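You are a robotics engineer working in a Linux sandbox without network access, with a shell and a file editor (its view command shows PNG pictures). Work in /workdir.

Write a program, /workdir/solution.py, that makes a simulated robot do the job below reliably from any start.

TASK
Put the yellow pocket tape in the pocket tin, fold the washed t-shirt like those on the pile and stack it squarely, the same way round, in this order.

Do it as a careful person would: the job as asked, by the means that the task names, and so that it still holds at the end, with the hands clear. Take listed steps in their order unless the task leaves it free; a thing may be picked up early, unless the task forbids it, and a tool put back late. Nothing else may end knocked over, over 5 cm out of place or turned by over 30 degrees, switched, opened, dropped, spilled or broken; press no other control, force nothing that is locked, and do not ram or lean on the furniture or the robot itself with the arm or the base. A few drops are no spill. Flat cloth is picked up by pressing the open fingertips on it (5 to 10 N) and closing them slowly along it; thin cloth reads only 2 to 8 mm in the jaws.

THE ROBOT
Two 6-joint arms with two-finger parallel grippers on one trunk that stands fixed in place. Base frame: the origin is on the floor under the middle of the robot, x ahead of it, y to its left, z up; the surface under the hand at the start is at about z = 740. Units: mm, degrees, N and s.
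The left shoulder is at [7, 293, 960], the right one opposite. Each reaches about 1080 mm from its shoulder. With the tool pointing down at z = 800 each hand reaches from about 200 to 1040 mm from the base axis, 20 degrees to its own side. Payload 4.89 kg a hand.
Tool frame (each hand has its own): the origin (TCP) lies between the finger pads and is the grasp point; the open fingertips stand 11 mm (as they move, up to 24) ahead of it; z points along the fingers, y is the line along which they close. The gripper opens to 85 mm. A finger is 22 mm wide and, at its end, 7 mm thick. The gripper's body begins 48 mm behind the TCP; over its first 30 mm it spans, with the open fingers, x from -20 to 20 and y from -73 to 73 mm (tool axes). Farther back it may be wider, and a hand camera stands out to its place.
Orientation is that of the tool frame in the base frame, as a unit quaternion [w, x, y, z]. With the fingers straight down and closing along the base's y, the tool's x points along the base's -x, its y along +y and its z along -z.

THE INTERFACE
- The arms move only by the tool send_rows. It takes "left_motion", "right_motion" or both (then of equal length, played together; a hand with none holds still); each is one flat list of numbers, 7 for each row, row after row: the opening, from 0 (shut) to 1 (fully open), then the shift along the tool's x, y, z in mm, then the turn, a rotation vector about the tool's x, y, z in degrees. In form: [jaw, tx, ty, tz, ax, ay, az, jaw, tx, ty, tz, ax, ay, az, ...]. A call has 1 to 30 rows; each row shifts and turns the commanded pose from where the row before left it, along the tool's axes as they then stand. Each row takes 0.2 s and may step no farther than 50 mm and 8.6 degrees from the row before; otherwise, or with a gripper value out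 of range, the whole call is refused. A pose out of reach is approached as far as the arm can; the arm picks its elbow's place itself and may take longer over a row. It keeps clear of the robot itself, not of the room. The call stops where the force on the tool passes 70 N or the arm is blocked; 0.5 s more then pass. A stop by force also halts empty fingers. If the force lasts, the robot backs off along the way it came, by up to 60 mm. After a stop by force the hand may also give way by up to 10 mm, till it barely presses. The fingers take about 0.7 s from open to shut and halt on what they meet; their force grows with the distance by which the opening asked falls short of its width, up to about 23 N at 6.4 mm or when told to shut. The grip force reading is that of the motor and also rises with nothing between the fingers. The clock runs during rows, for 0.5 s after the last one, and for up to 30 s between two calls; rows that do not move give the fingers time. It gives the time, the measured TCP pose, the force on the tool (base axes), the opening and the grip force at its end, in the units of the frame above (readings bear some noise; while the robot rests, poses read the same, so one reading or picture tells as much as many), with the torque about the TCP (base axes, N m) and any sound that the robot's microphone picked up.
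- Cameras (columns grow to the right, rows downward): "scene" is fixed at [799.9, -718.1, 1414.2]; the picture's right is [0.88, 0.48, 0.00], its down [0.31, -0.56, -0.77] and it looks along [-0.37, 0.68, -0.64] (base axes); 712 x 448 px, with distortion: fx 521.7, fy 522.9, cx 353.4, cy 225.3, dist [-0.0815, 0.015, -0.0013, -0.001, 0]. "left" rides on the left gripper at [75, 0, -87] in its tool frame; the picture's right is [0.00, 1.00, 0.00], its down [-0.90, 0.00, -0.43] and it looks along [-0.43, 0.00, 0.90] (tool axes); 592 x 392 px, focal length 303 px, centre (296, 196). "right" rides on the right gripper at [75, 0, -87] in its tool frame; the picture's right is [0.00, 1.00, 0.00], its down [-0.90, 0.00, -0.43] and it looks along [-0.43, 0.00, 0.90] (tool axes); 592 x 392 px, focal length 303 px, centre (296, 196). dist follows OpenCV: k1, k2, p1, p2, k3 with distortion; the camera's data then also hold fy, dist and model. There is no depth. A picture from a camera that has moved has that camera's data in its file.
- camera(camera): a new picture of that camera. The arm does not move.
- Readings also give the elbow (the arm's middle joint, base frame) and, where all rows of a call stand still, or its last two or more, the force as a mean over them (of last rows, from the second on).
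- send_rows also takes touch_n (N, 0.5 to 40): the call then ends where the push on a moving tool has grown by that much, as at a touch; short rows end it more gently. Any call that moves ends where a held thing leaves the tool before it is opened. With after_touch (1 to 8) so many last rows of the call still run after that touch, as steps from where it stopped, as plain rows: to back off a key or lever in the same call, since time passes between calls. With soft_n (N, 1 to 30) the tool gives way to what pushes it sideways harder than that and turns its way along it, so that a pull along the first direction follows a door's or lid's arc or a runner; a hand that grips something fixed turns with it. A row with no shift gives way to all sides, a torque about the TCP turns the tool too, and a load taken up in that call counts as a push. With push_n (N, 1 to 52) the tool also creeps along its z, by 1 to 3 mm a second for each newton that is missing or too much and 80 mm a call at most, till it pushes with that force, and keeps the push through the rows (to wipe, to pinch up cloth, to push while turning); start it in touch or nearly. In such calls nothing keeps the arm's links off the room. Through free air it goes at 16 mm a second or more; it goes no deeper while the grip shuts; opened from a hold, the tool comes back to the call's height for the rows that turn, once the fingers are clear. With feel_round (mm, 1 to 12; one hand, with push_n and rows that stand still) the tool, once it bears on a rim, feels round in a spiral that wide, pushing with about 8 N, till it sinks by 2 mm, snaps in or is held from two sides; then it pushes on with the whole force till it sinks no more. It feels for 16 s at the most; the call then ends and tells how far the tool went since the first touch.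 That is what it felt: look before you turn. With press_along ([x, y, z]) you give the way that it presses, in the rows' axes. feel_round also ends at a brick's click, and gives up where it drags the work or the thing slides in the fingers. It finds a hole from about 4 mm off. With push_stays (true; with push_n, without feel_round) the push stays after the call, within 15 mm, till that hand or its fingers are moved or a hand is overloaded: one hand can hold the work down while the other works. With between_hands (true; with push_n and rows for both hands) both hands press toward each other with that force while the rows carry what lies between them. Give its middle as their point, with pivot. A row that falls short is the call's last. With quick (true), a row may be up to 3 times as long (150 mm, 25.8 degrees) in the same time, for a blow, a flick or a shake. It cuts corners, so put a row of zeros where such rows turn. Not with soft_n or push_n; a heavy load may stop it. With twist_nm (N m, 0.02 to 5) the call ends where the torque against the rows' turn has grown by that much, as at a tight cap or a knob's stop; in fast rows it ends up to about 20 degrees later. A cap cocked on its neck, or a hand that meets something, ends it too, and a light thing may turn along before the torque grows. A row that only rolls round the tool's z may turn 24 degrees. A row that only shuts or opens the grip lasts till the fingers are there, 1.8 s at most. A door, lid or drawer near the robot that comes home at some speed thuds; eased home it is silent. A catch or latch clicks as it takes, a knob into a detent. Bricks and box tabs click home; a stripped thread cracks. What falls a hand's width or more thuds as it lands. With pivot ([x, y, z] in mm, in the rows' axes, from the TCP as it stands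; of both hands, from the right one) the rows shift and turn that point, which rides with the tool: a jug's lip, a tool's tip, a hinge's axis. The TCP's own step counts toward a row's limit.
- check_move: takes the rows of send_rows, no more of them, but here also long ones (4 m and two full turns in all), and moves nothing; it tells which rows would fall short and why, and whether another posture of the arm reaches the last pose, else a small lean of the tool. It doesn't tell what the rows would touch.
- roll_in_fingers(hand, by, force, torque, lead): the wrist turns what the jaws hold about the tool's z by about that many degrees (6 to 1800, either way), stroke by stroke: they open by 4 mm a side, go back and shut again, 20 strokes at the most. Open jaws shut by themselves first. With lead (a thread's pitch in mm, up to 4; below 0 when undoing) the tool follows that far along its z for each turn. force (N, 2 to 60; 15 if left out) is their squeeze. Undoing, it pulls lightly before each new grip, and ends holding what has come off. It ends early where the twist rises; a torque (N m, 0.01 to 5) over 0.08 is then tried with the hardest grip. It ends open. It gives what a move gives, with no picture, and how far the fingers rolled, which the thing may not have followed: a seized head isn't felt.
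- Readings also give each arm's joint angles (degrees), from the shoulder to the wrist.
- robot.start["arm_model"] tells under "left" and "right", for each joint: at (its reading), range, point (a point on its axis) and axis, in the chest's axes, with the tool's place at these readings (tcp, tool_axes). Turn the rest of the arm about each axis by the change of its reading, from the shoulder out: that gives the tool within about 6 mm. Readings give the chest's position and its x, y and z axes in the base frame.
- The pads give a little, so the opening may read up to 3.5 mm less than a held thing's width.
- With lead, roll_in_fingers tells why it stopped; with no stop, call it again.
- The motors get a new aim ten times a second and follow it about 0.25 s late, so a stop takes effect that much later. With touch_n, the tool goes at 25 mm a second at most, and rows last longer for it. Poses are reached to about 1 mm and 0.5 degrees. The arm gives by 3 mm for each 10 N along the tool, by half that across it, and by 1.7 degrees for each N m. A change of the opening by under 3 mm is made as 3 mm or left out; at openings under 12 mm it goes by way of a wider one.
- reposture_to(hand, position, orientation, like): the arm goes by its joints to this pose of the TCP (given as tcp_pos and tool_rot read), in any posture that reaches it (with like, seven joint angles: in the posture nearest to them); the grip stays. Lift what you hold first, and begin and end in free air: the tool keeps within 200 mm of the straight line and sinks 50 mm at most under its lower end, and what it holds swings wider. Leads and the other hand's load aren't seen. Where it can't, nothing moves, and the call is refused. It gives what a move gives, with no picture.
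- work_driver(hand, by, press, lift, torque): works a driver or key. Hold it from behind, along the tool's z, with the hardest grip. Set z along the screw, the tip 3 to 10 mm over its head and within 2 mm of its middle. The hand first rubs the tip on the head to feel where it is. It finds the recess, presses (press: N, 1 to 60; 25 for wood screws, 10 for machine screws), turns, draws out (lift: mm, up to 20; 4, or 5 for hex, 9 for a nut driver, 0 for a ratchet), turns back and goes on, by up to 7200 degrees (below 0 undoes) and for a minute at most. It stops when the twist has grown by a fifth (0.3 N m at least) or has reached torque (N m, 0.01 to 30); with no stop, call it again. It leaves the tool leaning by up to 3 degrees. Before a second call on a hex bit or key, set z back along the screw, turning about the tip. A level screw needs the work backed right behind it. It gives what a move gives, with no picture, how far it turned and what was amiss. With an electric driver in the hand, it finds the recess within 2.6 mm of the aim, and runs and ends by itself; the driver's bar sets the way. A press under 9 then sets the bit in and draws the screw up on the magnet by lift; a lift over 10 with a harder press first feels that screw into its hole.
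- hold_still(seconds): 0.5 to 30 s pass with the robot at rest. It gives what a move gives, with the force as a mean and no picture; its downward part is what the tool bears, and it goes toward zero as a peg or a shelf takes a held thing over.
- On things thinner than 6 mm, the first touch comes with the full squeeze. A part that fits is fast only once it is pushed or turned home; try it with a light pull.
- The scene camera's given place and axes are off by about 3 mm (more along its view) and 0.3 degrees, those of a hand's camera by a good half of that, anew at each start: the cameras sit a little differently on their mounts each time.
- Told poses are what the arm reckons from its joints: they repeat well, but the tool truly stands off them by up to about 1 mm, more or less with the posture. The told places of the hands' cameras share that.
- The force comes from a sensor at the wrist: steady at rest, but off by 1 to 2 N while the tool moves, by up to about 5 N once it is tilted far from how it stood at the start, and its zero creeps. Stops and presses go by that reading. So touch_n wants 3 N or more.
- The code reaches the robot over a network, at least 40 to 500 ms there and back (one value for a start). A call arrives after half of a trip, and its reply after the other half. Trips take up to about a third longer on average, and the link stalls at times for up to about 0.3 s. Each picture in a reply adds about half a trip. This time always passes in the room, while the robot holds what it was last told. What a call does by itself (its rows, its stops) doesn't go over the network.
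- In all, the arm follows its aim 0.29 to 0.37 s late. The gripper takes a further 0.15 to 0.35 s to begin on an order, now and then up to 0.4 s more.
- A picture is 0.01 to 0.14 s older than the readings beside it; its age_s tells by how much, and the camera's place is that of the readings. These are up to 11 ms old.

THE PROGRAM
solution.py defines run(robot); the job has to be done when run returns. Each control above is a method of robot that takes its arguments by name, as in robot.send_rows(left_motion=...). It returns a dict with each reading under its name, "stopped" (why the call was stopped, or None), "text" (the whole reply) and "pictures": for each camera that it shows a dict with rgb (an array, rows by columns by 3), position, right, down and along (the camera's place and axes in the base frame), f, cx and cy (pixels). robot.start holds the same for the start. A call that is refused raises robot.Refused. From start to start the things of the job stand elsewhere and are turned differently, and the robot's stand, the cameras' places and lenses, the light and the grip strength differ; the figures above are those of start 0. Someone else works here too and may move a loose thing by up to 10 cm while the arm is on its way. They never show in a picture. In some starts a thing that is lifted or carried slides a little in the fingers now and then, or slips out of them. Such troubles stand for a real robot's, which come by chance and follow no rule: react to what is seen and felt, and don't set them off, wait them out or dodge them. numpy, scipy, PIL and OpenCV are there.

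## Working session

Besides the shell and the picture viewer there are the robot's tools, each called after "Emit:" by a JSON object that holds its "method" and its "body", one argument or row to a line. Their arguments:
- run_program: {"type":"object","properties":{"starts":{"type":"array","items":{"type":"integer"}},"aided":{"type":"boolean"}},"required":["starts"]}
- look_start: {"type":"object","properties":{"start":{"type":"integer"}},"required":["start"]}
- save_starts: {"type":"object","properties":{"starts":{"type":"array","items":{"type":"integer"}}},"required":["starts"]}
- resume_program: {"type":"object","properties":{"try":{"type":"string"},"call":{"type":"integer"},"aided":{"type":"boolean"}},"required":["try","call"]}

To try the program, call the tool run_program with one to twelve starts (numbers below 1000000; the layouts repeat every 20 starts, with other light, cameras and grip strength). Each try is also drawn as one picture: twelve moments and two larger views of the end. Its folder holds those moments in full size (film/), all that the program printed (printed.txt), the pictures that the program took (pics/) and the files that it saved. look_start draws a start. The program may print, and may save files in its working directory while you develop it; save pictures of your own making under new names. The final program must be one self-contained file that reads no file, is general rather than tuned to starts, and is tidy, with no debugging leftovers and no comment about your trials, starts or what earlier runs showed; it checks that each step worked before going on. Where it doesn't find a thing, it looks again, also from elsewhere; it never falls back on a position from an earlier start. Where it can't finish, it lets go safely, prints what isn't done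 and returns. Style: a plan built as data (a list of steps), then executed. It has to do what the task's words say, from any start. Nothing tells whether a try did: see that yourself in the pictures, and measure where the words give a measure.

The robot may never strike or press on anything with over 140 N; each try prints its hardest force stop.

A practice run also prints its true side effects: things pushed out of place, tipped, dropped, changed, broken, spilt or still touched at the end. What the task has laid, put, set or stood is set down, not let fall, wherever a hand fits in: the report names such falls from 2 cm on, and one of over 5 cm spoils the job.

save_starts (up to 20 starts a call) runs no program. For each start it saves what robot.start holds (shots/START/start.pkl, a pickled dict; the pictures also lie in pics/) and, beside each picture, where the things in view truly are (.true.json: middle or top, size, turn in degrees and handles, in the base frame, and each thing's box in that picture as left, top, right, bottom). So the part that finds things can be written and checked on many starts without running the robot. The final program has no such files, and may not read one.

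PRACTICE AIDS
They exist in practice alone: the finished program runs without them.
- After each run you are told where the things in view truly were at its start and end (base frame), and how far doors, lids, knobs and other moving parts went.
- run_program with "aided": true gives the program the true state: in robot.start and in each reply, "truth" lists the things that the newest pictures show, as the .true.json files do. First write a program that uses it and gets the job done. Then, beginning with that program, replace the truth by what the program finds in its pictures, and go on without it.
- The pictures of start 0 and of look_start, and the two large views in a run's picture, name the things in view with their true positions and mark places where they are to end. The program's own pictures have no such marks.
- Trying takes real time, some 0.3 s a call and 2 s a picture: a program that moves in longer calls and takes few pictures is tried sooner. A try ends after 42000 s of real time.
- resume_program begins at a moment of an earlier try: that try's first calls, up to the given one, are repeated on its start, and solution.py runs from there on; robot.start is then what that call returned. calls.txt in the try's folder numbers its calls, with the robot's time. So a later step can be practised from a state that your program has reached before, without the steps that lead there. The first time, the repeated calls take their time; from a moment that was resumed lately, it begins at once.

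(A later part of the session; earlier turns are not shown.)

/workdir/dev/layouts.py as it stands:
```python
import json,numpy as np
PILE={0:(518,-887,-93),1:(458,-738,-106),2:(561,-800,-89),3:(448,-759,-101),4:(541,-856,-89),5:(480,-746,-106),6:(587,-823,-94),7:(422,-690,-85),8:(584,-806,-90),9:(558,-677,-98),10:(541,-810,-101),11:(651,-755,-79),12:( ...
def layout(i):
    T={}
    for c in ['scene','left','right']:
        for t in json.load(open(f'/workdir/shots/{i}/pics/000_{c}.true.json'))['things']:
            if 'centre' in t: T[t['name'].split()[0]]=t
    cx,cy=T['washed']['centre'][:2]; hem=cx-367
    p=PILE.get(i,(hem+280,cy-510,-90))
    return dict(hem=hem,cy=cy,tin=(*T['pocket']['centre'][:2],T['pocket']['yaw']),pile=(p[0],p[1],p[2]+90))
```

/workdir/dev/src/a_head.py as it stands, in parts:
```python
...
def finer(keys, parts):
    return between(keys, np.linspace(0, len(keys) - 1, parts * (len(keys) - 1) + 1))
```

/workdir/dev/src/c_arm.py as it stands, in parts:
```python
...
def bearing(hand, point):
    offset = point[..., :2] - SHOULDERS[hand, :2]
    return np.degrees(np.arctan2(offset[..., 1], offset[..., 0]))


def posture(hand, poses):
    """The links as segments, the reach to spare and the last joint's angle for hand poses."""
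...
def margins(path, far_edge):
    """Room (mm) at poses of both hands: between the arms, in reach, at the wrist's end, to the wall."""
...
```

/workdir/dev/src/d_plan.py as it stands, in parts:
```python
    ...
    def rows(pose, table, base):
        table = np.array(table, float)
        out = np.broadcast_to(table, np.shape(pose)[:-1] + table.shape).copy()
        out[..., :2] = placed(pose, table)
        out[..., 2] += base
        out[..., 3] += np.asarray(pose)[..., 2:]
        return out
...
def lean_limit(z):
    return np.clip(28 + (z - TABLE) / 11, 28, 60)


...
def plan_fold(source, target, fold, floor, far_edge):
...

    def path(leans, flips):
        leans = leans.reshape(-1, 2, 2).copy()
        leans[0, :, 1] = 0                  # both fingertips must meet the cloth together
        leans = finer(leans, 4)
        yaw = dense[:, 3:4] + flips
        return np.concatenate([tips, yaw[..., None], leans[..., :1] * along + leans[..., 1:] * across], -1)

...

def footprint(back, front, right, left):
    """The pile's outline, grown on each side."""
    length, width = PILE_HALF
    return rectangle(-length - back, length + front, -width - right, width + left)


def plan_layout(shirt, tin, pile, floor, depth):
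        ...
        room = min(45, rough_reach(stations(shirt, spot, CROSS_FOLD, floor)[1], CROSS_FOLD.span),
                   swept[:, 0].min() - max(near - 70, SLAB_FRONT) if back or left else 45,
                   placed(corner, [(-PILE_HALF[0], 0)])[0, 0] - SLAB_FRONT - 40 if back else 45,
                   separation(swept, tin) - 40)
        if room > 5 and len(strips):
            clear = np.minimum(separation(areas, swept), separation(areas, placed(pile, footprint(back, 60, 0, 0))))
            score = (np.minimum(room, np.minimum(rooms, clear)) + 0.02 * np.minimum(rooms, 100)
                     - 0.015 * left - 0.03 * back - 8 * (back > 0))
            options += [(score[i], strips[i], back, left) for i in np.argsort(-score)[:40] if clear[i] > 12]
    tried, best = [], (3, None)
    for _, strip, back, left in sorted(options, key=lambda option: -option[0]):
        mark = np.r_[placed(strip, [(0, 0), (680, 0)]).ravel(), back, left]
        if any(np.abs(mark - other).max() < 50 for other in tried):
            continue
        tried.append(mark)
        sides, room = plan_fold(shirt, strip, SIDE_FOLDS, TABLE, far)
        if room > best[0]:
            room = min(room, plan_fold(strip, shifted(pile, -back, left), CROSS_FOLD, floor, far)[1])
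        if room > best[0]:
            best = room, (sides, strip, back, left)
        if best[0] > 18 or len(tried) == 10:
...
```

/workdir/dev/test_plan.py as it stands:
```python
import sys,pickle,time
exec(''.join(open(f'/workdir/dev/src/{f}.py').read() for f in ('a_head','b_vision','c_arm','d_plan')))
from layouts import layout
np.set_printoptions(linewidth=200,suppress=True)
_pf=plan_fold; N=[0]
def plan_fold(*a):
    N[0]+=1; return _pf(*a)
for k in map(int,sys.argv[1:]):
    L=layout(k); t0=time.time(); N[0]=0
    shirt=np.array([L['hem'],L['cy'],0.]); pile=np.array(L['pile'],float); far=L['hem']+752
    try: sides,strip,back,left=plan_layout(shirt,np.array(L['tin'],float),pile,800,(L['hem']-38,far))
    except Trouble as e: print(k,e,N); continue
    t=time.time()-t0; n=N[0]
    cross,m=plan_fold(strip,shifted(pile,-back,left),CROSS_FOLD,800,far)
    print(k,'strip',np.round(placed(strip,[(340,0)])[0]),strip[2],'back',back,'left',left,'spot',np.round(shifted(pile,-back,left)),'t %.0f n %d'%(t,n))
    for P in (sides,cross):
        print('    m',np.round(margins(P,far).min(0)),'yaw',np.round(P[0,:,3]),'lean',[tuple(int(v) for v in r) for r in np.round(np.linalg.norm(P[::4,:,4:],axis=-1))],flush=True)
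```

```bash
cd /workdir/dev; cat > t.py <<'EOF'
exec(''.join(open(f'/workdir/dev/src/{f}.py').read() for f in ('a_head','b_vision','c_arm','d_plan')))
np.set_printoptions(linewidth=220,suppress=True)
for hem,cy in ((338,-340),(238,-340),(388,-340)):
    print(hem,cy); pr=np.arange(0,51,10)
    for pl in range(-30,51,10):
        P=np.array([[(hem+30,cy+150,742,0,pl,0),(hem+635,cy+150,742,0,p,0)] for p in pr],float)
        m=margins(P,2000); print(pl,np.round(m[:,0]),np.round(m[:,4]))
    A,B=posture(0,P[:1,0]*[1,1,1,1,0,0])[0],posture(1,P[2:3,1])[0]
    G=np.zeros((11,11))
    t=np.linspace(0,1,30)[:,None]
    for i in range(11):
        for j in range(11):
            a=A[0,i,0]+t*(A[0,i,1]-A[0,i,0]); b=B[0,j,0]+t*(B[0,j,1]-B[0,j,0]); G[i,j]=np.linalg.norm(a[:,None]-b,axis=-1).min()-LINK_RADII[i]-LINK_RADII[j]
    for q in np.argsort(G.ravel())[:4]: print(divmod(q,11),round(G.ravel()[q]),np.round(A[0,q//11]).tolist(),np.round(B[0,q%11]).tolist())
EOF
python3 t.py
```

```text
338 -340
-30 [-43.  20.  55.  66.  63.  47.] [-16.  28.  68. 101. 124. 137.]
-20 [-62. -15.  25.  40.  37.  19.] [-16.  28.  68. 101. 124. 137.]
-10 [-40. -22.   8.  19.  16.   1.] [-16.  28.  68. 101. 124. 137.]
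0 [-33. -28.  -8.   1.  -2. -14.] [-16.  28.  68. 101. 124. 137.]
10 [-29. -27. -14.  -8. -10. -19.] [-16.  28.  68. 101. 124. 137.]
20 [-27. -22. -13.  -9. -11. -18.] [-16.  28.  68. 101. 124. 137.]
30 [-26. -15.  -7.  -4.  -6. -11.] [-16.  28.  68. 101. 124. 137.]
40 [-19.  -5.   3.   5.   4.   0.] [-16.  28.  68. 101. 124. 137.]
50 [-3. 12. 18. 20. 20. 17.] [-16.  28.  68. 101. 124. 137.]
(np.int64(7), np.int64(2)) -8 [[368.0, -190.0, 1028.0], [368.0, -190.0, 856.0]] [[44.0, -283.0, 960.0], [434.0, -238.0, 1122.0]]
(np.int64(6), np.int64(2)) 7 [[300.0, -103.0, 1008.0], [374.0, -198.0, 1008.0]] [[44.0, -283.0, 960.0], [434.0, -238.0, 1122.0]]
(np.int64(7), np.int64(3)) 24 [[368.0, -190.0, 1028.0], [368.0, -190.0, 856.0]] [[447.0, -348.0, 1122.0], [433.0, -229.0, 1122.0]]
(np.int64(6), np.int64(3)) 37 [[300.0, -103.0, 1008.0], [374.0, -198.0, 1008.0]] [[447.0, -348.0, 1122.0], [433.0, -229.0, 1122.0]]
238 -340
-30 [ 68.  91. 100. 100.  91.  75.] [ 81. 126. 165. 197. 220. 231.]
-20 [33. 56. 67. 67. 58. 39.] [ 81. 126. 165. 197. 220. 231.]
-10 [ 7. 25. 34. 34. 26. 10.] [ 81. 126. 165. 197. 220. 231.]
0 [-8.  4. 10. 10.  4. -8.] [ 81. 126. 165. 197. 220. 231.]
10 [-13.  -7.  -3.  -3.  -8. -16.] [ 81. 126. 165. 197. 220. 231.]
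20 [-12.  -9.  -7.  -7. -10. -14.] [ 81. 126. 165. 197. 220. 231.]
30 [-9. -6. -5. -5. -7. -9.] [ 81. 126. 165. 197. 220. 231.]
40 [-17. -17. -16. -15. -14. -14.] [ 81. 126. 165. 197. 220. 231.]
50 [-21. -21. -21. -20. -20. -20.] [ 81. 126. 165. 197. 220. 231.]
(np.int64(7), np.int64(2)) 10 [[268.0, -190.0, 1028.0], [268.0, -190.0, 856.0]] [[42.0, -283.0, 960.0], [386.0, -238.0, 1205.0]]
(np.int64(6), np.int64(2)) 23 [[212.0, -96.0, 1008.0], [273.0, -199.0, 1008.0]] [[42.0, -283.0, 960.0], [386.0, -238.0, 1205.0]]
(np.int64(5), np.int64(2)) 86 [[343.0, -29.0, 1008.0], [223.0, -101.0, 1008.0]] [[42.0, -283.0, 960.0], [386.0, -238.0, 1205.0]]
(np.int64(10), np.int64(1)) 111 [[318.0, -190.0, 866.0], [190.0, -190.0, 861.0]] [[55.0, -382.0, 960.0], [39.0, -263.0, 960.0]]
388 -340
-30 [ -9. -14.   9.  31.  34.  25.] [-65. -21.  19.  52.  76.  89.]
-20 [-42. -45. -18.  10.  15.   5.] [-65. -21.  19.  52.  76.  89.]
-10 [-55. -56. -51. -23. -18. -30.] [-65. -21.  19.  52.  76.  89.]
0 [-36. -38. -39. -24. -21. -30.] [-65. -21.  19.  52.  76.  89.]
10 [-32. -33. -35. -26. -24. -31.] [-65. -21.  19.  52.  76.  89.]
20 [-31. -30. -30. -22. -21. -26.] [-65. -21.  19.  52.  76.  89.]
30 [-30. -31. -22. -14. -13. -18.] [-65. -21.  19.  52.  76.  89.]
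40 [-22. -25. -10.  -1.  -0.  -4.] [-65. -21.  19.  52.  76.  89.]
50 [-5. -8.  9. 18. 19. 16.] [-65. -21.  19.  52.  76.  89.]
(np.int64(7), np.int64(2)) -39 [[418.0, -190.0, 1028.0], [418.0, -190.0, 856.0]] [[45.0, -283.0, 960.0], [459.0, -238.0, 1047.0]]
(np.int64(7), np.int64(3)) -38 [[418.0, -190.0, 1028.0], [418.0, -190.0, 856.0]] [[471.0, -348.0, 1047.0], [458.0, -229.0, 1047.0]]
(np.int64(6), np.int64(2)) -35 [[345.0, -107.0, 1008.0], [425.0, -198.0, 1008.0]] [[45.0, -283.0, 960.0], [459.0, -238.0, 1047.0]]
(np.int64(6), np.int64(3)) -35 [[345.0, -107.0, 1008.0], [425.0, -198.0, 1008.0]] [[471.0, -348.0, 1047.0], [458.0, -229.0, 1047.0]]
```

```bash
cd /workdir/dev; python3 - <<'EOF'
s=open('src/d_plan.py').read()
a=s.index("    def path(leans, flips):"); b=s.index("def footprint(")
s=s[:a]+'''    def path(turns, flips):
        """Turns are pitch along the line, roll across it and skew, for each station and hand."""
        turns = turns.reshape(-1, 2, 3).copy()
        turns[0, :, 1] = 0                  # both fingertips must meet the cloth together
        turns = finer(turns, 4)
        yaw = dense[:, 3:4] + flips + turns[..., 2]
        return np.concatenate([tips, yaw[..., None], turns[..., :1] * along + turns[..., 1:2] * across], -1)

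    def cost(turns, flips):
        poses = path(turns, flips)[::2]
        turns = turns.reshape(-1, 2, 3)
        wanted = np.stack(np.broadcast_arrays(turns[0, :, 0], rows[:, 4:], 0), -1)
        steep = np.linalg.norm(poses[..., 4:], axis=-1) - lean_limit(poses[..., 2])
        return np.r_[np.maximum(0, 25 - margins(poses, far_edge)).ravel(), 2 * np.maximum(0, steep).ravel(),
                     (firm * (turns - wanted) * [1, 1, 3]).ravel(), 0.3 * turns[0, :, 0],
                     0.05 * np.diff(turns, axis=0).ravel()]

    choices = []
    for hand in (LEFT, RIGHT):
        twists = {flip: np.abs(dense[:, 3] + flip - bearing(hand, tips[:, hand])).max() for flip in (0, 180, -180)}
        choices.append([flip for flip in twists if twists[flip] <= max(150, min(twists.values()) + 20)])
    fits = []
    for flips, pitch in itertools.product(itertools.product(*choices), (0, -20)):
        start = np.tile([(pitch, 0.0, 0.0), (-pitch, 0.0, 0.0)], (len(rows), 1)).ravel()
        fits.append((least_squares(cost, start, args=(flips,), x_scale=10, ftol=0.01, max_nfev=30), flips))
    fit, flips = min(fits, key=lambda item: item[0].cost)
    poses = path(fit.x, flips)
    return poses, margins(poses, far_edge).min()


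'''+s[b:]
s=s.replace(".max() < 50 for other",".max() < 70 for other").replace("np.argsort(-score)[:40]","np.argsort(-score)[:150]")
open('src/d_plan.py','w').write(s)
s=open('test_plan.py').read()
s=s.replace("'yaw',np.round(P[0,:,3])","'yaw',np.round(P[0,:,3]),np.round(P[-1,:,3])")
open('test_plan.py','w').write(s)
EOF
(OMP_NUM_THREADS=1 python3 test_plan.py 0 1 2 3 4 5 6 7 8 9 > o0.txt 2>&1 &  OMP_NUM_THREADS=1 python3 test_plan.py 10 11 12 13 14 15 16 17 18 19 > o1.txt 2>&1; wait); cat o0.txt o1.txt
```

```text
0 strip [834. 260.] -90.0 back 0 left 440 spot [ 541. -448.   -3.] t 39 n 16
    m [  8.  25. 160.  27.  24. 169.  53.] yaw [0. 0.] [-90. -90.] lean [(16, 1), (5, 16), (30, 39), (9, 9), (7, 5), (16, 16), (17, 22)]
    m [ 25.  25.  73.  45.  24.  25. 291.] yaw [ 0. -0.] [87. 87.] lean [(1, 22), (31, 41), (58, 29), (21, 30), (16, 29)]
1 strip [798. 240.] -90.0 back 0 left 440 spot [ 579. -315.  -16.] t 4 n 2
    m [ 75.  25. 155.  57.  25. 174.  73.] yaw [-0.  0.] [-90. -90.] lean [(0, 1), (9, 16), (24, 31), (11, 16), (4, 9), (0, 7), (0, 12)]
    m [ 56.  25. 149.  83.  25. 228. 283.] yaw [0. 0.] [74. 74.] lean [(0, 8), (24, 29), (51, 12), (21, 16), (20, 11)]
2 strip [836. 220.] -90.0 back 0 left 380 spot [ 554. -420.    1.] t 10 n 4
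    m [ 36.  25. 166.  77.  25. 176.  98.] yaw [-0. -0.] [-90. -90.] lean [(1, 5), (11, 21), (29, 37), (13, 18), (5, 12), (1, 14), (6, 19)]
    m [ 25.  25.  59.  97.  25.  50. 317.] yaw [ 0. -0.] [91. 91.] lean [(1, 12), (31, 33), (53, 20), (21, 23), (18, 23)]
3 strip [774. 200.] -90.0 back 0 left 380 spot [ 521. -386.  -11.] t 6 n 2
    m [ 75.  25. 170.  81.  25. 176.  85.] yaw [0. 0.] [-90. -90.] lean [(1, 1), (8, 14), (20, 26), (10, 11), (5, 4), (1, 1), (1, 4)]
    m [ 47.  25. 104. 106.  25. 124. 329.] yaw [-0. -0.] [79. 79.] lean [(0, 7), (24, 21), (49, 13), (21, 13), (20, 11)]
4 strip [ 682. -140.] -15.0 back 0 left 380 spot [ 534. -476.    1.] t 6 n 2
    m [ 24.  25. 388. 619.  25. 433. 150.] yaw [-0.  0.] [-15. -15.] lean [(18, 23), (5, 30), (16, 48), (20, 23), (18, 18), (18, 25), (18, 28)]
    m [ 25.  25. 269. 407.  25.  53. 395.] yaw [-105.   75.] [-89.  91.] lean [(3, 2), (21, 6), (57, 13), (16, 19), (11, 16)]
5 strip [798. 260.] -90.0 back 0 left 480 spot [ 612. -285.  -16.] t 6 n 2
    m [ 75.  25. 150.  57.  25. 166.  76.] yaw [0. 0.] [-90. -90.] lean [(0, 1), (9, 17), (24, 33), (11, 16), (4, 9), (0, 8), (0, 14)]
    m [ 61.  25. 161.  83.  25. 235. 257.] yaw [0. 0.] [74. 74.] lean [(0, 13), (26, 34), (52, 21), (21, 23), (20, 18)]
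6 strip [836. 220.] -90.0 back 0 left 500 spot [ 622. -324.   -4.] t 3 n 2
    m [ 36.  25. 166.  77.  25. 176.  98.] yaw [-0. -0.] [-90. -90.] lean [(1, 5), (11, 21), (29, 37), (13, 18), (5, 12), (1, 14), (6, 19)]
    m [ 61.  25. 105.  97.  25. 152. 262.] yaw [ 0. -0.] [86. 86.] lean [(1, 12), (31, 33), (52, 20), (21, 23), (20, 23)]
7 strip [786.  60.] -90.0 back 0 left 220 spot [ 403. -471.    5.] t 34 n 16
    m [ 77.  25. 210.  69.  22. 222.  69.] yaw [-0.  0.] [-90. -90.] lean [(0, 0), (8, 13), (21, 20), (9, 9), (3, 3), (0, 0), (0, 0)]
    m [ 20.  20.  24.  68.  25. 107. 315.] yaw [-177.    0.] [-85.  95.] lean [(0, 0), (28, 7), (34, 14), (29, 29), (36, 37)]
8 strip [850. 160.] -95.0 back 0 left 420 spot [ 584. -386.    0.] t 3 n 2
    m [ 24.  25. 185. 100.  20. 146. 153.] yaw [0. 0.] [-95. -95.] lean [(25, 16), (5, 29), (43, 35), (30, 40), (27, 20), (26, 15), (28, 17)]
    m [ 25.  19.  66. 147.  25.  93. 340.] yaw [-5. -5.] [90. 90.] lean [(8, 8), (36, 28), (54, 16), (22, 21), (21, 21)]
9 strip [802. 220.] -95.0 back 0 left 360 spot [ 608. -321.   -8.] t 3 n 2
    m [ 52.  25. 148. 132.  22. 151. 179.] yaw [-0.  0.] [-95. -95.] lean [(1, 29), (4, 31), (28, 27), (4, 4), (1, 6), (1, 24), (4, 24)]
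    m [ 45.  22. 120. 178.  25. 183. 335.] yaw [-5. -5.] [82. 82.] lean [(0, 8), (27, 29), (51, 15), (21, 21), (20, 18)]
10 strip [812. 260.] -90.0 back 0 left 540 spot [ 644. -280.  -11.] t 5 n 2
    m [ 36.  25. 152.  95.  22. 165. 120.] yaw [ 0. -0.] [-90. -90.] lean [(1, 5), (10, 20), (27, 35), (12, 17), (5, 11), (1, 12), (2, 17)]
    m [ 60.  25. 147. 119.  24. 210. 261.] yaw [0. 0.] [79. 79.] lean [(0, 17), (28, 36), (54, 24), (21, 26), (20, 26)]
11 strip [816.   0.] -110.0 back 80 left 240 spot [ 527. -535.   11.] t 29 n 13
    m [ 25.  24. 162. 138.  12. 142. 182.] yaw [ 0. -0.] [-110. -110.] lean [(8, 34), (5, 35), (45, 14), (7, 5), (4, 8), (21, 30), (28, 29)]
    m [ 19.  23.  25. 243.  48.  25. 421.] yaw [-20. -20.] [101.  99.] lean [(16, 17), (60, 17), (61, 3), (7, 14), (8, 11)]
12 strip [824. 220.] -90.0 back 0 left 460 spot [ 457. -347.    3.] t 36 n 16
    m [ 24.  25. 160.  84.  25. 172. 109.] yaw [-0. -0.] [-90. -90.] lean [(9, 10), (10, 21), (28, 35), (11, 14), (4, 11), (7, 14), (8, 18)]
    m [ 24.  24.  58. 103.  25.  37. 347.] yaw [ 0. -0.] [95. 93.] lean [(2, 9), (23, 31), (25, 13), (14, 19), (17, 14)]
13 strip [814. 220.] -85.0 back 0 left 160 spot [ 519. -448.   -3.] t 57 n 20
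    m [ 52.  25. 181. 169.  22. 192. 160.] yaw [-0. -0.] [-85. -85.] lean [(0, 29), (5, 28), (22, 37), (5, 10), (1, 11), (0, 28), (0, 29)]
    m [ 25.  17.  70. 170.  25.  65. 397.] yaw [5. 5.] [87. 87.] lean [(0, 4), (22, 26), (54, 4), (16, 18), (8, 12)]
14 strip [ 694. -120.] -35.0 back 0 left 280 spot [ 496. -508.    4.] t 4 n 2
    m [ 25.  44. 377. 581.  25. 389. 135.] yaw [0. 0.] [-35. -35.] lean [(1, 17), (1, 28), (1, 43), (1, 28), (1, 22), (1, 20), (1, 24)]
    m [ 24.  25. 206. 358.  25. 103. 428.] yaw [-125. -125.] [-86. -86.] lean [(2, 7), (10, 9), (56, 31), (3, 17), (6, 14)]
15 strip [860. 140.] -90.0 back 0 left 220 spot [ 471. -430.    6.] t 9 n 4
    m [ 75.  25. 190.  59.  24. 190.  79.] yaw [0. 0.] [-90. -90.] lean [(0, 16), (12, 19), (32, 38), (15, 22), (7, 17), (4, 19), (9, 23)]
    m [ 23.  19.  23.  66.  25.  72. 313.] yaw [-172.    0.] [-83.  96.] lean [(10, 10), (34, 30), (38, 16), (18, 2), (23, 7)]
16 strip [838. 180.] -95.0 back 0 left 320 spot [ 566. -380.   -6.] t 3 n 2
    m [ 33.  25. 162. 107.  24. 164. 167.] yaw [ 0. -0.] [-95. -95.] lean [(2, 22), (7, 31), (33, 30), (7, 6), (2, 7), (6, 19), (11, 21)]
    m [ 34.  24.  91. 150.  25. 123. 370.] yaw [-5. -5.] [84. 84.] lean [(4, 6), (33, 28), (54, 14), (21, 19), (20, 15)]
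17 strip [766. 300.] -80.0 back 140 left 640 spot [ 657. -269.  -13.] t 13 n 9
    m [ 19.  25. 197. 240.  24. 165. 151.] yaw [0. 0.] [-80. -80.] lean [(25, 15), (14, 31), (28, 45), (21, 31), (21, 25), (24, 23), (24, 29)]
    m [ 66.  25. 160. 220.  25. 243. 299.] yaw [10. 10.] [77. 77.] lean [(0, 10), (24, 30), (56, 13), (21, 22), (20, 22)]
18 strip [826. 180.] -85.0 back 0 left 400 spot [ 603. -375.    1.] t 7 n 4
    m [ 35.  25. 195. 157.  24. 207. 145.] yaw [-0.  0.] [-85. -85.] lean [(0, 22), (4, 31), (23, 36), (4, 7), (1, 7), (0, 24), (0, 28)]
    m [ 31.  25.  74. 157.  25. 119. 321.] yaw [5. 5.] [91. 91.] lean [(0, 1), (31, 23), (52, 12), (21, 20), (20, 20)]
19 strip [812.  60.] -85.0 back 0 left 380 spot [ 470. -472.   21.] t 29 n 20
    m [ 36.  25. 231. 121.  22. 238.  83.] yaw [ 0. -0.] [-85. -85.] lean [(0, 5), (8, 20), (20, 29), (9, 14), (3, 8), (0, 6), (0, 10)]
    m [ 20.  18.  25. 104.  25.  31. 348.] yaw [-175.    5.] [-75. 110.] lean [(5, 3), (29, 7), (32, 0), (11, 7), (16, 13)]
```

```bash
cd /workdir; ls; ls dev dev/src runs; cat dev/src/a_head.py; cat dev/src/b_vision.py
```

```text
dev
pics
runs
shots
solution.py
start0
dev:
a.png
e1.py
e2.py
e3.py
e4.py
e5.py
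e6.py
e7.py
geo.py
kin.py
layouts.py
lib.py
m_left.png
m_right.png
m_scene.png
mk.sh
mont.py
o0.txt
o1.txt
opt.py
ortho.py
plan.py
src
t.py
test_plan.py
test_vis.py
views.py

dev/src:
a_head.py
b_vision.py
c_arm.py
d_plan.py

runs:
002_start0
003_start10
004_start4
005_start10
005_start9
006_start0
006_start1
006_start10
006_start11
006_start2
006_start3
006_start4
006_start5
006_start6
006_start7
006_start8
006_start9
007_start1
007_start10
007_start15
007_start3
007_start5
007_start7
008_start12
008_start13
008_start14
008_start15
008_start16
008_start17
008_start18
008_start19
"""Put the pocket tape in the tin, then fold the t-shirt and stack it on the pile.

The shirt lies face up, so every fold goes under: both hands pinch the fold line,
lift until the cloth hangs and lay it down again.  One hold makes both side folds,
a second one the cross fold, straight onto the pile.  That takes both hands, so a
pile beyond the left hand's reach is slid nearer first and slid back afterwards.

Units are mm and degrees in the base frame.  A thing's pose is (x, y, heading); a
hand's pose is (x, y, z of the shut fingertips, yaw, lean toward x, lean toward y).
"""
import itertools
from collections import namedtuple

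import cv2
import numpy as np
from scipy.optimize import least_squares
from scipy.spatial.transform import Rotation

LEFT, RIGHT = 0, 1
NAMES = ('left', 'right')
TABLE = 740.0                       # height of the work top
CRUISE = TABLE + 140                # fingertips clear everything on it
TIP = 24.0                          # shut fingertips ahead of the TCP
UP = np.array([0.0, 0.0, 1.0])


class Trouble(Exception):
    """A step did not work out."""


# ---------------------------------------------------------------- plane geometry

def unit(angle):
    angle = np.radians(angle)
    return np.stack([np.cos(angle), np.sin(angle)], -1)


def wrap(angle, period=360):
    return (angle + period / 2) % period - period / 2


def placed(pose, points):
    """Points (along, to the left) of a thing's own frame, in the base frame."""
    pose, points = np.asarray(pose, float)[..., None, :], np.asarray(points, float)
    return (pose[..., :2] + points[..., :1] * unit(pose[..., 2])
            + points[..., 1:2] * unit(pose[..., 2] + 90))


def shifted(pose, along, left):
    return np.r_[placed(pose, [(along, left)])[0], pose[2]]


def relative(pose, point):
    offset = np.asarray(point)[:2] - pose[:2]
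    return np.array([offset @ unit(pose[2]), offset @ unit(pose[2] + 90)])


def mirrored(half):
    """A clockwise outline from its left half."""
    return np.array(half + [(s, -t) for s, t in half[::-1] if t], float)


def rectangle(back, front, right, left):
    return np.array([(back, left), (front, left), (front, right), (back, right)], float)


def separation(first, second):
    """Room between clockwise convex quadrilaterals; negative where they overlap."""
    first, second = np.broadcast_arrays(first, second)
    rooms = []
    for own, other in ((first, second), (second, first)):
        edges = np.roll(own, -1, -2) - own
        normals = edges[..., ::-1] * [-1, 1] / np.linalg.norm(edges, axis=-1, keepdims=True)
        depth = other @ normals.swapaxes(-1, -2) - (own * normals).sum(-1)[..., None, :]
        rooms.append(depth.min(-2).max(-1))
    return np.maximum(*rooms)


def between(keys, at):
    """Rows of keys, interpolated at fractional row numbers."""
    keys = np.asarray(keys, float)
    index = np.minimum(np.asarray(at).astype(int), len(keys) - 2)
    part = (at - index).reshape((-1,) + (1,) * (keys.ndim - 1))
    return keys[index] * (1 - part) + keys[index + 1] * part


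def finer(keys, parts):
    return between(keys, np.linspace(0, len(keys) - 1, parts * (len(keys) - 1) + 1))


# ---------------------------------------------------------------- seeing

Thing = namedtuple('Thing', 'name colour outline height headings slack')
AHEAD = range(-45, 46, 3)
TAPE = Thing('tape', 'yellow', rectangle(-26, 26, -26, 26), 22, range(-40, 50, 10), 5)
TIN = Thing('tin', 'metal', rectangle(-65, 65, -50, 50), 28, range(-90, 90, 6), 5)
SHIRT = Thing('shirt', 'cloth', mirrored([(0, 249), (412, 249), (395, 296), (530, 381), (645, 215),
                                          (670, 143), (700, 78), (681, 0)]), 2, AHEAD, 6)
STRIP = Thing('side-folded shirt', 'cloth', mirrored([(0, 140), (668, 140), (700, 78), (681, 0)]),
              10, range(-135, 16, 3), 28)
LAYER = 20                          # thickness of a folded shirt
PILE = Thing('pile', 'cloth', mirrored([(-180, 137), (144, 141), (160, 84), (177, 71), (163, 0)]),
             3 * LAYER - 8, AHEAD, 12)

CELL = 5.0                          # the map of the work top
MAP_ORIGIN = np.array([100.0, -1350.0])
MAP = MAP_ORIGIN + CELL * np.stack(np.mgrid[:240, :440], -1)


def filled(mask):
    out = np.zeros(mask.shape, np.uint8)
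    for contour in cv2.findContours(np.uint8(mask), cv2.RETR_EXTERNAL, cv2.CHAIN_APPROX_SIMPLE)[0]:
        cv2.fillConvexPoly(out, cv2.convexHull(contour), 1)
    return out > 0


def opened(mask, size):
    return cv2.morphologyEx(np.uint8(mask), cv2.MORPH_OPEN, np.ones((size, size), np.uint8)) > 0


class View:
    """A hand camera's picture as maps per colour: 1 it is, -1 it is not, 0 hidden."""

    def __init__(self, picture):
        self.eye = np.array(picture['position'], float)
        self.axes = np.array([picture[k] for k in ('right', 'down', 'along')], float)
        self.focal = picture['f']
        self.centre = np.array([picture['cx'], picture['cy']]) - 0.5
        rgb = cv2.GaussianBlur(np.float32(picture['rgb']) / 255, (0, 0), 0.7)
        hue, saturation, value = cv2.split(cv2.cvtColor(rgb, cv2.COLOR_RGB2HSV))
        cloth = (hue < 33) & (saturation > 0.5) & (value > 0.27)
        top = (hue > 180) & (hue < 240) & (saturation > 0.12) & (value > 0.17)
        yellow = opened((hue > 35) & (hue < 70) & (saturation > 0.4) & (value > 0.3), 2)
        labels = cv2.connectedComponents(np.uint8(opened(~cloth & ~top, 5)))[1]
        border = np.r_[labels[0], labels[-1], labels[:, 0], labels[:, -1]]
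        hidden = np.isin(labels, border[border > 0])
        yellow, metal = filled(yellow), filled((labels > 0) & ~hidden)
        self.maps = {'cloth': np.float32(cloth) - top,
                     'top': np.float32(top),
                     'yellow': np.float32(yellow) - (~yellow & ~hidden),
                     'metal': np.float32(metal) - (~metal & ~hidden)}

    def sample(self, colour, points, z):
        z = np.broadcast_to(z, points.shape[:-1])[..., None]
        ray = (np.concatenate([points, z], -1) - self.eye) @ self.axes.T
        pixels = np.float32(self.centre + self.focal * ray[..., :2] / np.maximum(ray[..., 2:], 1))
        return cv2.remap(self.maps[colour], pixels[..., 0], pixels[..., 1], cv2.INTER_LINEAR)


def mosaic(views, colour, z):
    layers = np.array([view.sample(colour, MAP, z) for view in views])
    return np.float32(layers.sum(0) / np.maximum(np.abs(layers).sum(0), 1))


def rim_points(outline):
    """Points spaced along an outline, clear of its corners, and their outward normals."""
    spacing = np.ptp(outline[:, 1]) / 14
    points, normals = [], []
    for start, end in zip(outline, np.roll(outline, -1, 0)):
        length = np.linalg.norm(end - start)
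        way = (end - start) / length
        for along in np.linspace(8, length - 8, max(2, int(length / spacing))):
            points.append(start + along * way)
            normals.append((-way[1], way[0]))
    return np.array(points), np.array(normals)


def edge_offsets(views, thing, pose, reach):
    """How far outside each rim point the pictures show the edge: nan hidden, inf missing."""
    points, normals = rim_points(thing.outline)
    points, normals = placed(pose, points), placed((0, 0, pose[2]), normals)
    steps = np.arange(-reach - 8, reach + 8.5)
    lines = points[:, None] + steps[:, None] * normals[:, None]
    total, weight, missing = np.zeros((3, len(points)))
    for view in views:
        facing = ((view.eye[:2] - points) * normals).sum(1) > 0
        z = TABLE + np.where(facing, min(8, thing.height / 4), thing.height)
        values = view.sample(thing.colour, lines, z[:, None])
        inner = values.cumsum(1)
        near_best = inner > inner.max(1, keepdims=True) - 0.5
        edge = (near_best * (steps + 0.5)).sum(1) / near_best.sum(1)
        depth = edge[:, None] - steps
        inside, outside = ((values * band).sum(1) / np.maximum(band.sum(1), 1)
                           for band in (np.abs(depth - 6) < 3, np.abs(depth + 6) < 3))
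        clear = (inside > 0.5) & (outside < -0.5)
        trust = clear * np.where(facing & (thing.height > 15), 0.1, 1)
        total, weight = total + trust * edge, weight + trust
        missing += np.abs(values.mean(1)) > 0.85
    return np.where(weight > 0, total / np.maximum(weight, 1e-9), np.where(missing, np.inf, np.nan))


def refine(views, thing, pose):
    """Fit the outline to the edges near it; None if they don't bear it out."""
    points, normals = rim_points(thing.outline)
    size = np.abs(points).max()
    turn = (points[:, 0] * normals[:, 1] - points[:, 1] * normals[:, 0]) / size
    effect = np.c_[normals, turn]
    for reach in (14, 10, 6, 6):
        offsets = edge_offsets(views, thing, pose, thing.slack + reach)
        seen = np.isfinite(offsets)
        if seen.mean() < 0.35 or np.linalg.svd(effect[seen], compute_uv=False)[-1] < 0.5:
            return None
        change = least_squares(lambda c: effect[seen] @ c - offsets[seen], np.zeros(3),
                               loss='soft_l1', f_scale=thing.slack / 2).x
        pose = shifted(pose, *change[:2]) + [0, 0, np.degrees(change[2] / size)]
    return pose if (np.abs(offsets[~np.isnan(offsets)]) < thing.slack).mean() > 0.75 else None


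def locate(views, thing):
    """Search the map for the thing's outline and fit it; None if it isn't in these views."""
    plan = mosaic(views, thing.colour, TABLE + thing.height * 0.7)
    half = int(np.linalg.norm(thing.outline, axis=1).max() / CELL) + 6
    band = np.ones((7, 7), np.uint8)
    best = (-np.inf, None)
    for heading in thing.headings:
        shape = np.zeros((2 * half + 1,) * 2, np.uint8)
        corners = half + placed((0, 0, heading), thing.outline)[:, ::-1] / CELL
        cv2.fillPoly(shape, [np.int32(np.round(corners))], 1)
        stamp = 2 * np.float32(shape) - cv2.erode(shape, band) - cv2.dilate(shape, band)
        score = cv2.filter2D(plan, -1, stamp, borderType=cv2.BORDER_CONSTANT) / np.abs(stamp).sum()
        if score.max() > best[0]:
            best = score.max(), np.r_[MAP[np.unravel_index(score.argmax(), score.shape)], heading]
    return refine(views, thing, best[1])


def table_depth(views):
    """The nearest and farthest x at which the work top shows."""
    shown = opened(mosaic(views, 'top', TABLE) > 0.5, 5) | (mosaic(views, 'cloth', TABLE) > 0.9)
    labels = cv2.connectedComponents(np.uint8(opened(shown, 5)))[1]
    table = labels == np.bincount(labels[labels > 0], minlength=1).argmax()
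    rows = MAP[table.sum(1) * CELL > 250, 0, 0]
    return (rows.min(), rows.max()) if len(rows) else None
```

```bash
cd /workdir; cat dev/src/c_arm.py; cat dev/src/d_plan.py
```

```text
# ---------------------------------------------------------------- the arms

SHOULDERS = np.array([(60, 420, 960), (60, -420, 960)], float)
UPPER_ARM, FOREARM, WRIST_ASIDE, WRIST_BACK, HAND = 425, 392, 134, 100, 242
LINK_RADII = np.array([60, 60, 50, 55, 38, 40, 40, 42, 22, 18, 24.0])
FINGERS_DOWN = Rotation.from_quat([0, 1, 0, 0])
CAMERA = np.array([75, 0, -87 - TIP])         # from the fingertips, tool axes
PARKED = np.array([(450, 330, 1000, 0, 0, 0), (450, -680, 1000, 0, 0, 0)], float)


def leaning(lean):
    return Rotation.from_rotvec(np.stack([lean[..., 1], -lean[..., 0], 0 * lean[..., 0]], -1), degrees=True)


def tool_frame(pose):
    """TCP and orientation of hand poses."""
    turn = leaning(pose[..., 4:]) * Rotation.from_rotvec(pose[..., 3:4] * UP, degrees=True) * FINGERS_DOWN
    return pose[..., :3] - turn.apply(TIP * UP), turn


def hand_pose(tcp, turn, near_yaw):
    along = turn.apply(UP)
    aside = np.linalg.norm(along[:2])
    lean = along[:2] * np.degrees(np.arctan2(aside, -along[2])) / max(aside, 1e-9)
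    ahead = (leaning(lean).inv() * turn).apply([-1, 0, 0])
    yaw = near_yaw + wrap(np.degrees(np.arctan2(ahead[1], ahead[0])) - near_yaw)
    return np.r_[tcp + TIP * along, yaw, lean]


def bearing(hand, point):
    offset = point[..., :2] - SHOULDERS[hand, :2]
    return np.degrees(np.arctan2(offset[..., 1], offset[..., 0]))


def posture(hand, poses):
    """The links as segments, the reach to spare and the last joint's angle for hand poses."""
    tcp, turn = tool_frame(poses)
    mirror = np.array([1, 1 if hand == RIGHT else -1, 1])
    tcp = (tcp - SHOULDERS[hand]) * mirror
    x, y, z = (turn.apply(axis) * mirror for axis in np.eye(3))
    wrist = tcp - HAND * z
    radius = np.hypot(wrist[:, 0], wrist[:, 1])
    swing = np.degrees(np.arctan2(wrist[:, 1], wrist[:, 0]) - np.arcsin(np.minimum(1, WRIST_ASIDE / radius)))
    out = np.c_[unit(swing), 0 * swing]
    side = np.cross(UP, out)
    last = np.cross(z, side)
    last /= np.linalg.norm(last, axis=1, keepdims=True)
    end = wrist - WRIST_BACK * last
    span = np.hypot((end * out).sum(1), end[:, 2])
    bend = np.clip((UPPER_ARM ** 2 + span ** 2 - FOREARM ** 2) / (2 * UPPER_ARM * span), -1, 1)
    rise = (np.arctan2(end[:, 2], (end * out).sum(1)) + np.arccos(bend))[:, None]
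    elbow = UPPER_ARM * (np.cos(rise) * out + np.sin(rise) * UP)
    links = [(0 * out - 100 * UP, 0 * out + 20 * UP), (38 * side, 158 * side),
             (138 * side, elbow + 138 * side), (elbow + 27 * side, elbow + 147 * side),
             (elbow + 7 * side, end - 127 * side), (end - 147 * side, end - 7 * side),
             (end - 10 * last, wrist + 10 * last), (wrist - 20 * z, tcp - 90 * z),
             (tcp - 60 * z - 45 * y, tcp - 60 * z + 45 * y), (tcp - 60 * z, tcp + 10 * z),
             (tcp - 100 * z - 50 * x, tcp - 95 * z + 78 * x)]
    twist = np.degrees(np.arctan2((np.cross(x, last) * z).sum(1), -(last * x).sum(1)))
    upright = swing - mirror[1] * poses[:, 3]
    spare = np.min([UPPER_ARM + FOREARM - span, span - 150, radius - 170], 0)
    return ((np.array(links) * mirror + SHOULDERS[hand]).transpose(2, 0, 1, 3), spare,
            upright + wrap(twist - upright))


def link_gap(first, second):
    points = first[:, :, None, 0] + np.linspace(0, 1, 9)[:, None] * np.diff(first, axis=2)
    way = np.diff(second, axis=2)[:, None, None, :, 0]
    offset = points[:, :, :, None] - second[:, None, None, :, 0]
    part = np.clip((offset * way).sum(-1) / (way * way).sum(-1), 0, 1)
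    distance = np.linalg.norm(offset - part[..., None] * way, axis=-1).min(2)
    return (distance - LINK_RADII[:, None] - LINK_RADII).min((1, 2))


def margins(path, far_edge):
    """Room (mm) at poses of both hands: between the arms, in reach, at the wrist's end, to the wall."""
    arms = [posture(hand, path[:, hand]) for hand in (LEFT, RIGHT)]
    rooms = [link_gap(arms[LEFT][0], arms[RIGHT][0])]
    for links, spare, twist in arms:
        rooms += [spare, 3 * (172 - np.abs(twist)),
                  far_edge + 75 - (links[..., 0] + LINK_RADII[:, None]).max((1, 2))]
    return np.stack(rooms, 1)


def view_pose(hand, target, height, yaw):
    """A reachable pose that shows the target clear of the fingers, from as near above as can be."""
    inward = -unit(bearing(hand, target))
    yaw = bearing(hand, target) + wrap(yaw - bearing(hand, target))
    for back in range(0, 700, 20):
        lean = -inward * np.degrees(np.arctan2(back, height)) - 14 * unit(yaw)
        pose = np.r_[target[:2] + back * inward, TABLE + height, yaw, lean]
        pose[:3] -= tool_frame(pose)[1].apply(CAMERA)
        if posture(hand, pose[None])[1][0] > 20:
            return pose
    raise Trouble('there is no place to look from')


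# ---------------------------------------------------------------- planning the folds

# A fold is a list of stations for the line between the two pinches, first in the frame
# of what is picked up and then in that of where it is laid: along, to the left, height,
# turn of the line (from the left hand to the right one) and the fingers' roll across it.
Fold = namedtuple('Fold', 'span lift lay')
SIDE_FOLDS = Fold(605, [(332, 150, 2, 0, 0), (340, -50, 530, -45, 0)],
                  [(332, 55, 530, -2.2, 0), (332, -197, 272, -2.2, 0), (332, -137, 265, -2.2, 0),
                   (332, 118, 16, 0, 0), (332, 143, 10, 0, 0)])
CROSS_FOLD = Fold(220, [(320, 0, 5, -90, 0), (320, 0, 400, -90, 0)],
                  [(185, 0, 395, -90, 20), (-155, 0, 40, -90, 20), (-178, 0, 25, -90, 20)])
PILE_HALF = np.array([186.0, 143.0])
SLAB_FRONT = 160                    # of the robot's own mounting slab


def stations(source, target, fold, floor):
    def rows(pose, table, base):
        table = np.array(table, float)
        out = np.broadcast_to(table, np.shape(pose)[:-1] + table.shape).copy()
        out[..., :2] = placed(pose, table)
        out[..., 2] += base
        out[..., 3] += np.asarray(pose)[..., 2:]
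        return out
    return rows(source, fold.lift, TABLE), rows(target, fold.lay, floor)


def fingertips(rows, span):
    half = np.concatenate([unit(rows[..., 3]) * span / 2, 0 * rows[..., :1]], -1)
    return np.stack([rows[..., :3] - half, rows[..., :3] + half], -2)


def lean_limit(z):
    return np.clip(28 + (z - TABLE) / 11, 28, 60)


def rough_reach(rows, span):
    """Reach to spare over a set of stations, with both hands leaning out as far as they may."""
    tips = fingertips(rows, span) - SHOULDERS
    z = rows[..., 2:3]
    rise = np.radians(np.where(z < TABLE + 8, 15, lean_limit(z) - 4)) - np.arctan2(HAND + TIP, WRIST_BACK)
    hand = np.hypot(HAND + TIP, WRIST_BACK)
    out = np.sqrt((UPPER_ARM + FOREARM) ** 2 - (tips[..., 2] - hand * np.sin(rise)) ** 2) + hand * np.cos(rise)
    return (np.hypot(out, WRIST_ASIDE) - np.linalg.norm(tips[..., :2], axis=-1)).min((-1, -2))


def plan_fold(source, target, fold, floor, far_edge):
    """Both hands' poses along a fold, four to a leg, and the least room on the way."""
    rows = np.vstack(stations(source, target, fold, floor))
    dense = finer(rows, 4)
    tips = fingertips(dense, fold.span)
    along, across = unit(dense[:, 3:4]), unit(dense[:, 3:4] + 90)
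    firm = np.where(rows[:, 2] < floor + 60, 0.3, 0.04)[:, None, None]

    def path(turns, flips):
        """Turns are pitch along the line, roll across it and skew, for each station and hand."""
        turns = turns.reshape(-1, 2, 3).copy()
        turns[0, :, 1] = 0                  # both fingertips must meet the cloth together
        turns = finer(turns, 4)
        yaw = dense[:, 3:4] + flips + turns[..., 2]
        return np.concatenate([tips, yaw[..., None], turns[..., :1] * along + turns[..., 1:2] * across], -1)

    def cost(turns, flips):
        poses = path(turns, flips)[::2]
        turns = turns.reshape(-1, 2, 3)
        wanted = np.stack(np.broadcast_arrays(turns[0, :, 0], rows[:, 4:], 0), -1)
        steep = np.linalg.norm(poses[..., 4:], axis=-1) - lean_limit(poses[..., 2])
        return np.r_[np.maximum(0, 25 - margins(poses, far_edge)).ravel(), 2 * np.maximum(0, steep).ravel(),
                     (firm * (turns - wanted) * [1, 1, 3]).ravel(), 0.3 * turns[0, :, 0],
                     0.05 * np.diff(turns, axis=0).ravel()]

    choices = []
    for hand in (LEFT, RIGHT):
        twists = {flip: np.abs(dense[:, 3] + flip - bearing(hand, tips[:, hand])).max() for flip in (0, 180, -180)}
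        choices.append([flip for flip in twists if twists[flip] <= max(150, min(twists.values()) + 20)])
    fits = []
    for flips, pitch in itertools.product(itertools.product(*choices), (0, -20)):
        start = np.tile([(pitch, 0.0, 0.0), (-pitch, 0.0, 0.0)], (len(rows), 1)).ravel()
        fits.append((least_squares(cost, start, args=(flips,), x_scale=10, ftol=0.01, max_nfev=30), flips))
    fit, flips = min(fits, key=lambda item: item[0].cost)
    poses = path(fit.x, flips)
    return poses, margins(poses, far_edge).min()


def footprint(back, front, right, left):
    """The pile's outline, grown on each side."""
    length, width = PILE_HALF
    return rectangle(-length - back, length + front, -width - right, width + left)


def plan_layout(shirt, tin, pile, floor, depth):
    """Where to lay the side-folded shirt, and how far to slide the pile back and to the left."""
    near, far = depth
    tin = placed(tin, TIN.outline)
    grid = np.stack(np.meshgrid(np.arange(near + 130, far - 130, 12), np.arange(-500, 500, 20),
                                np.arange(-110, -14, 5)), -1).reshape(-1, 3)
    strips = np.c_[placed(grid, [(-340, 0)])[:, 0], grid[:, 2]]
    areas = placed(strips, rectangle(-5, 700, -145, 145))
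    rooms = np.min([separation(areas, tin), areas[..., 0].min(1) - near + 15, far + 15 - areas[..., 0].max(1),
                    rough_reach(stations(shirt, strips, SIDE_FOLDS, TABLE)[1], SIDE_FOLDS.span),
                    rough_reach(stations(strips, pile, CROSS_FOLD, floor)[0], CROSS_FOLD.span)], 0)
    strips, areas, rooms = strips[rooms > 5], areas[rooms > 5], rooms[rooms > 5]
    options = []
    for back, left in itertools.product([0, *range(40, 300, 20)], [0, *range(40, 700, 20)]):
        corner, spot = shifted(pile, -back, 0), shifted(pile, -back, left)
        swept = placed(corner, footprint(0, 15, 0, left))
        room = min(45, rough_reach(stations(shirt, spot, CROSS_FOLD, floor)[1], CROSS_FOLD.span),
                   swept[:, 0].min() - max(near - 70, SLAB_FRONT) if back or left else 45,
                   placed(corner, [(-PILE_HALF[0], 0)])[0, 0] - SLAB_FRONT - 40 if back else 45,
                   separation(swept, tin) - 40)
        if room > 5 and len(strips):
            clear = np.minimum(separation(areas, swept), separation(areas, placed(pile, footprint(back, 60, 0, 0))))
            score = (np.minimum(room, np.minimum(rooms, clear)) + 0.02 * np.minimum(rooms, 100)
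                     - 0.015 * left - 0.03 * back - 8 * (back > 0))
            options += [(score[i], strips[i], back, left) for i in np.argsort(-score)[:150] if clear[i] > 12]
    tried, best = [], (3, None)
    for _, strip, back, left in sorted(options, key=lambda option: -option[0]):
        mark = np.r_[placed(strip, [(0, 0), (680, 0)]).ravel(), back, left]
        if any(np.abs(mark - other).max() < 70 for other in tried):
            continue
        tried.append(mark)
        sides, room = plan_fold(shirt, strip, SIDE_FOLDS, TABLE, far)
        if room > best[0]:
            room = min(room, plan_fold(strip, shifted(pile, -back, left), CROSS_FOLD, floor, far)[1])
        if room > best[0]:
            best = room, (sides, strip, back, left)
        if best[0] > 18 or len(tried) == 10:
            break
    if best[1] is None:
        raise Trouble('there is no room within reach of both hands to fold the shirt')
    return best[1]
```

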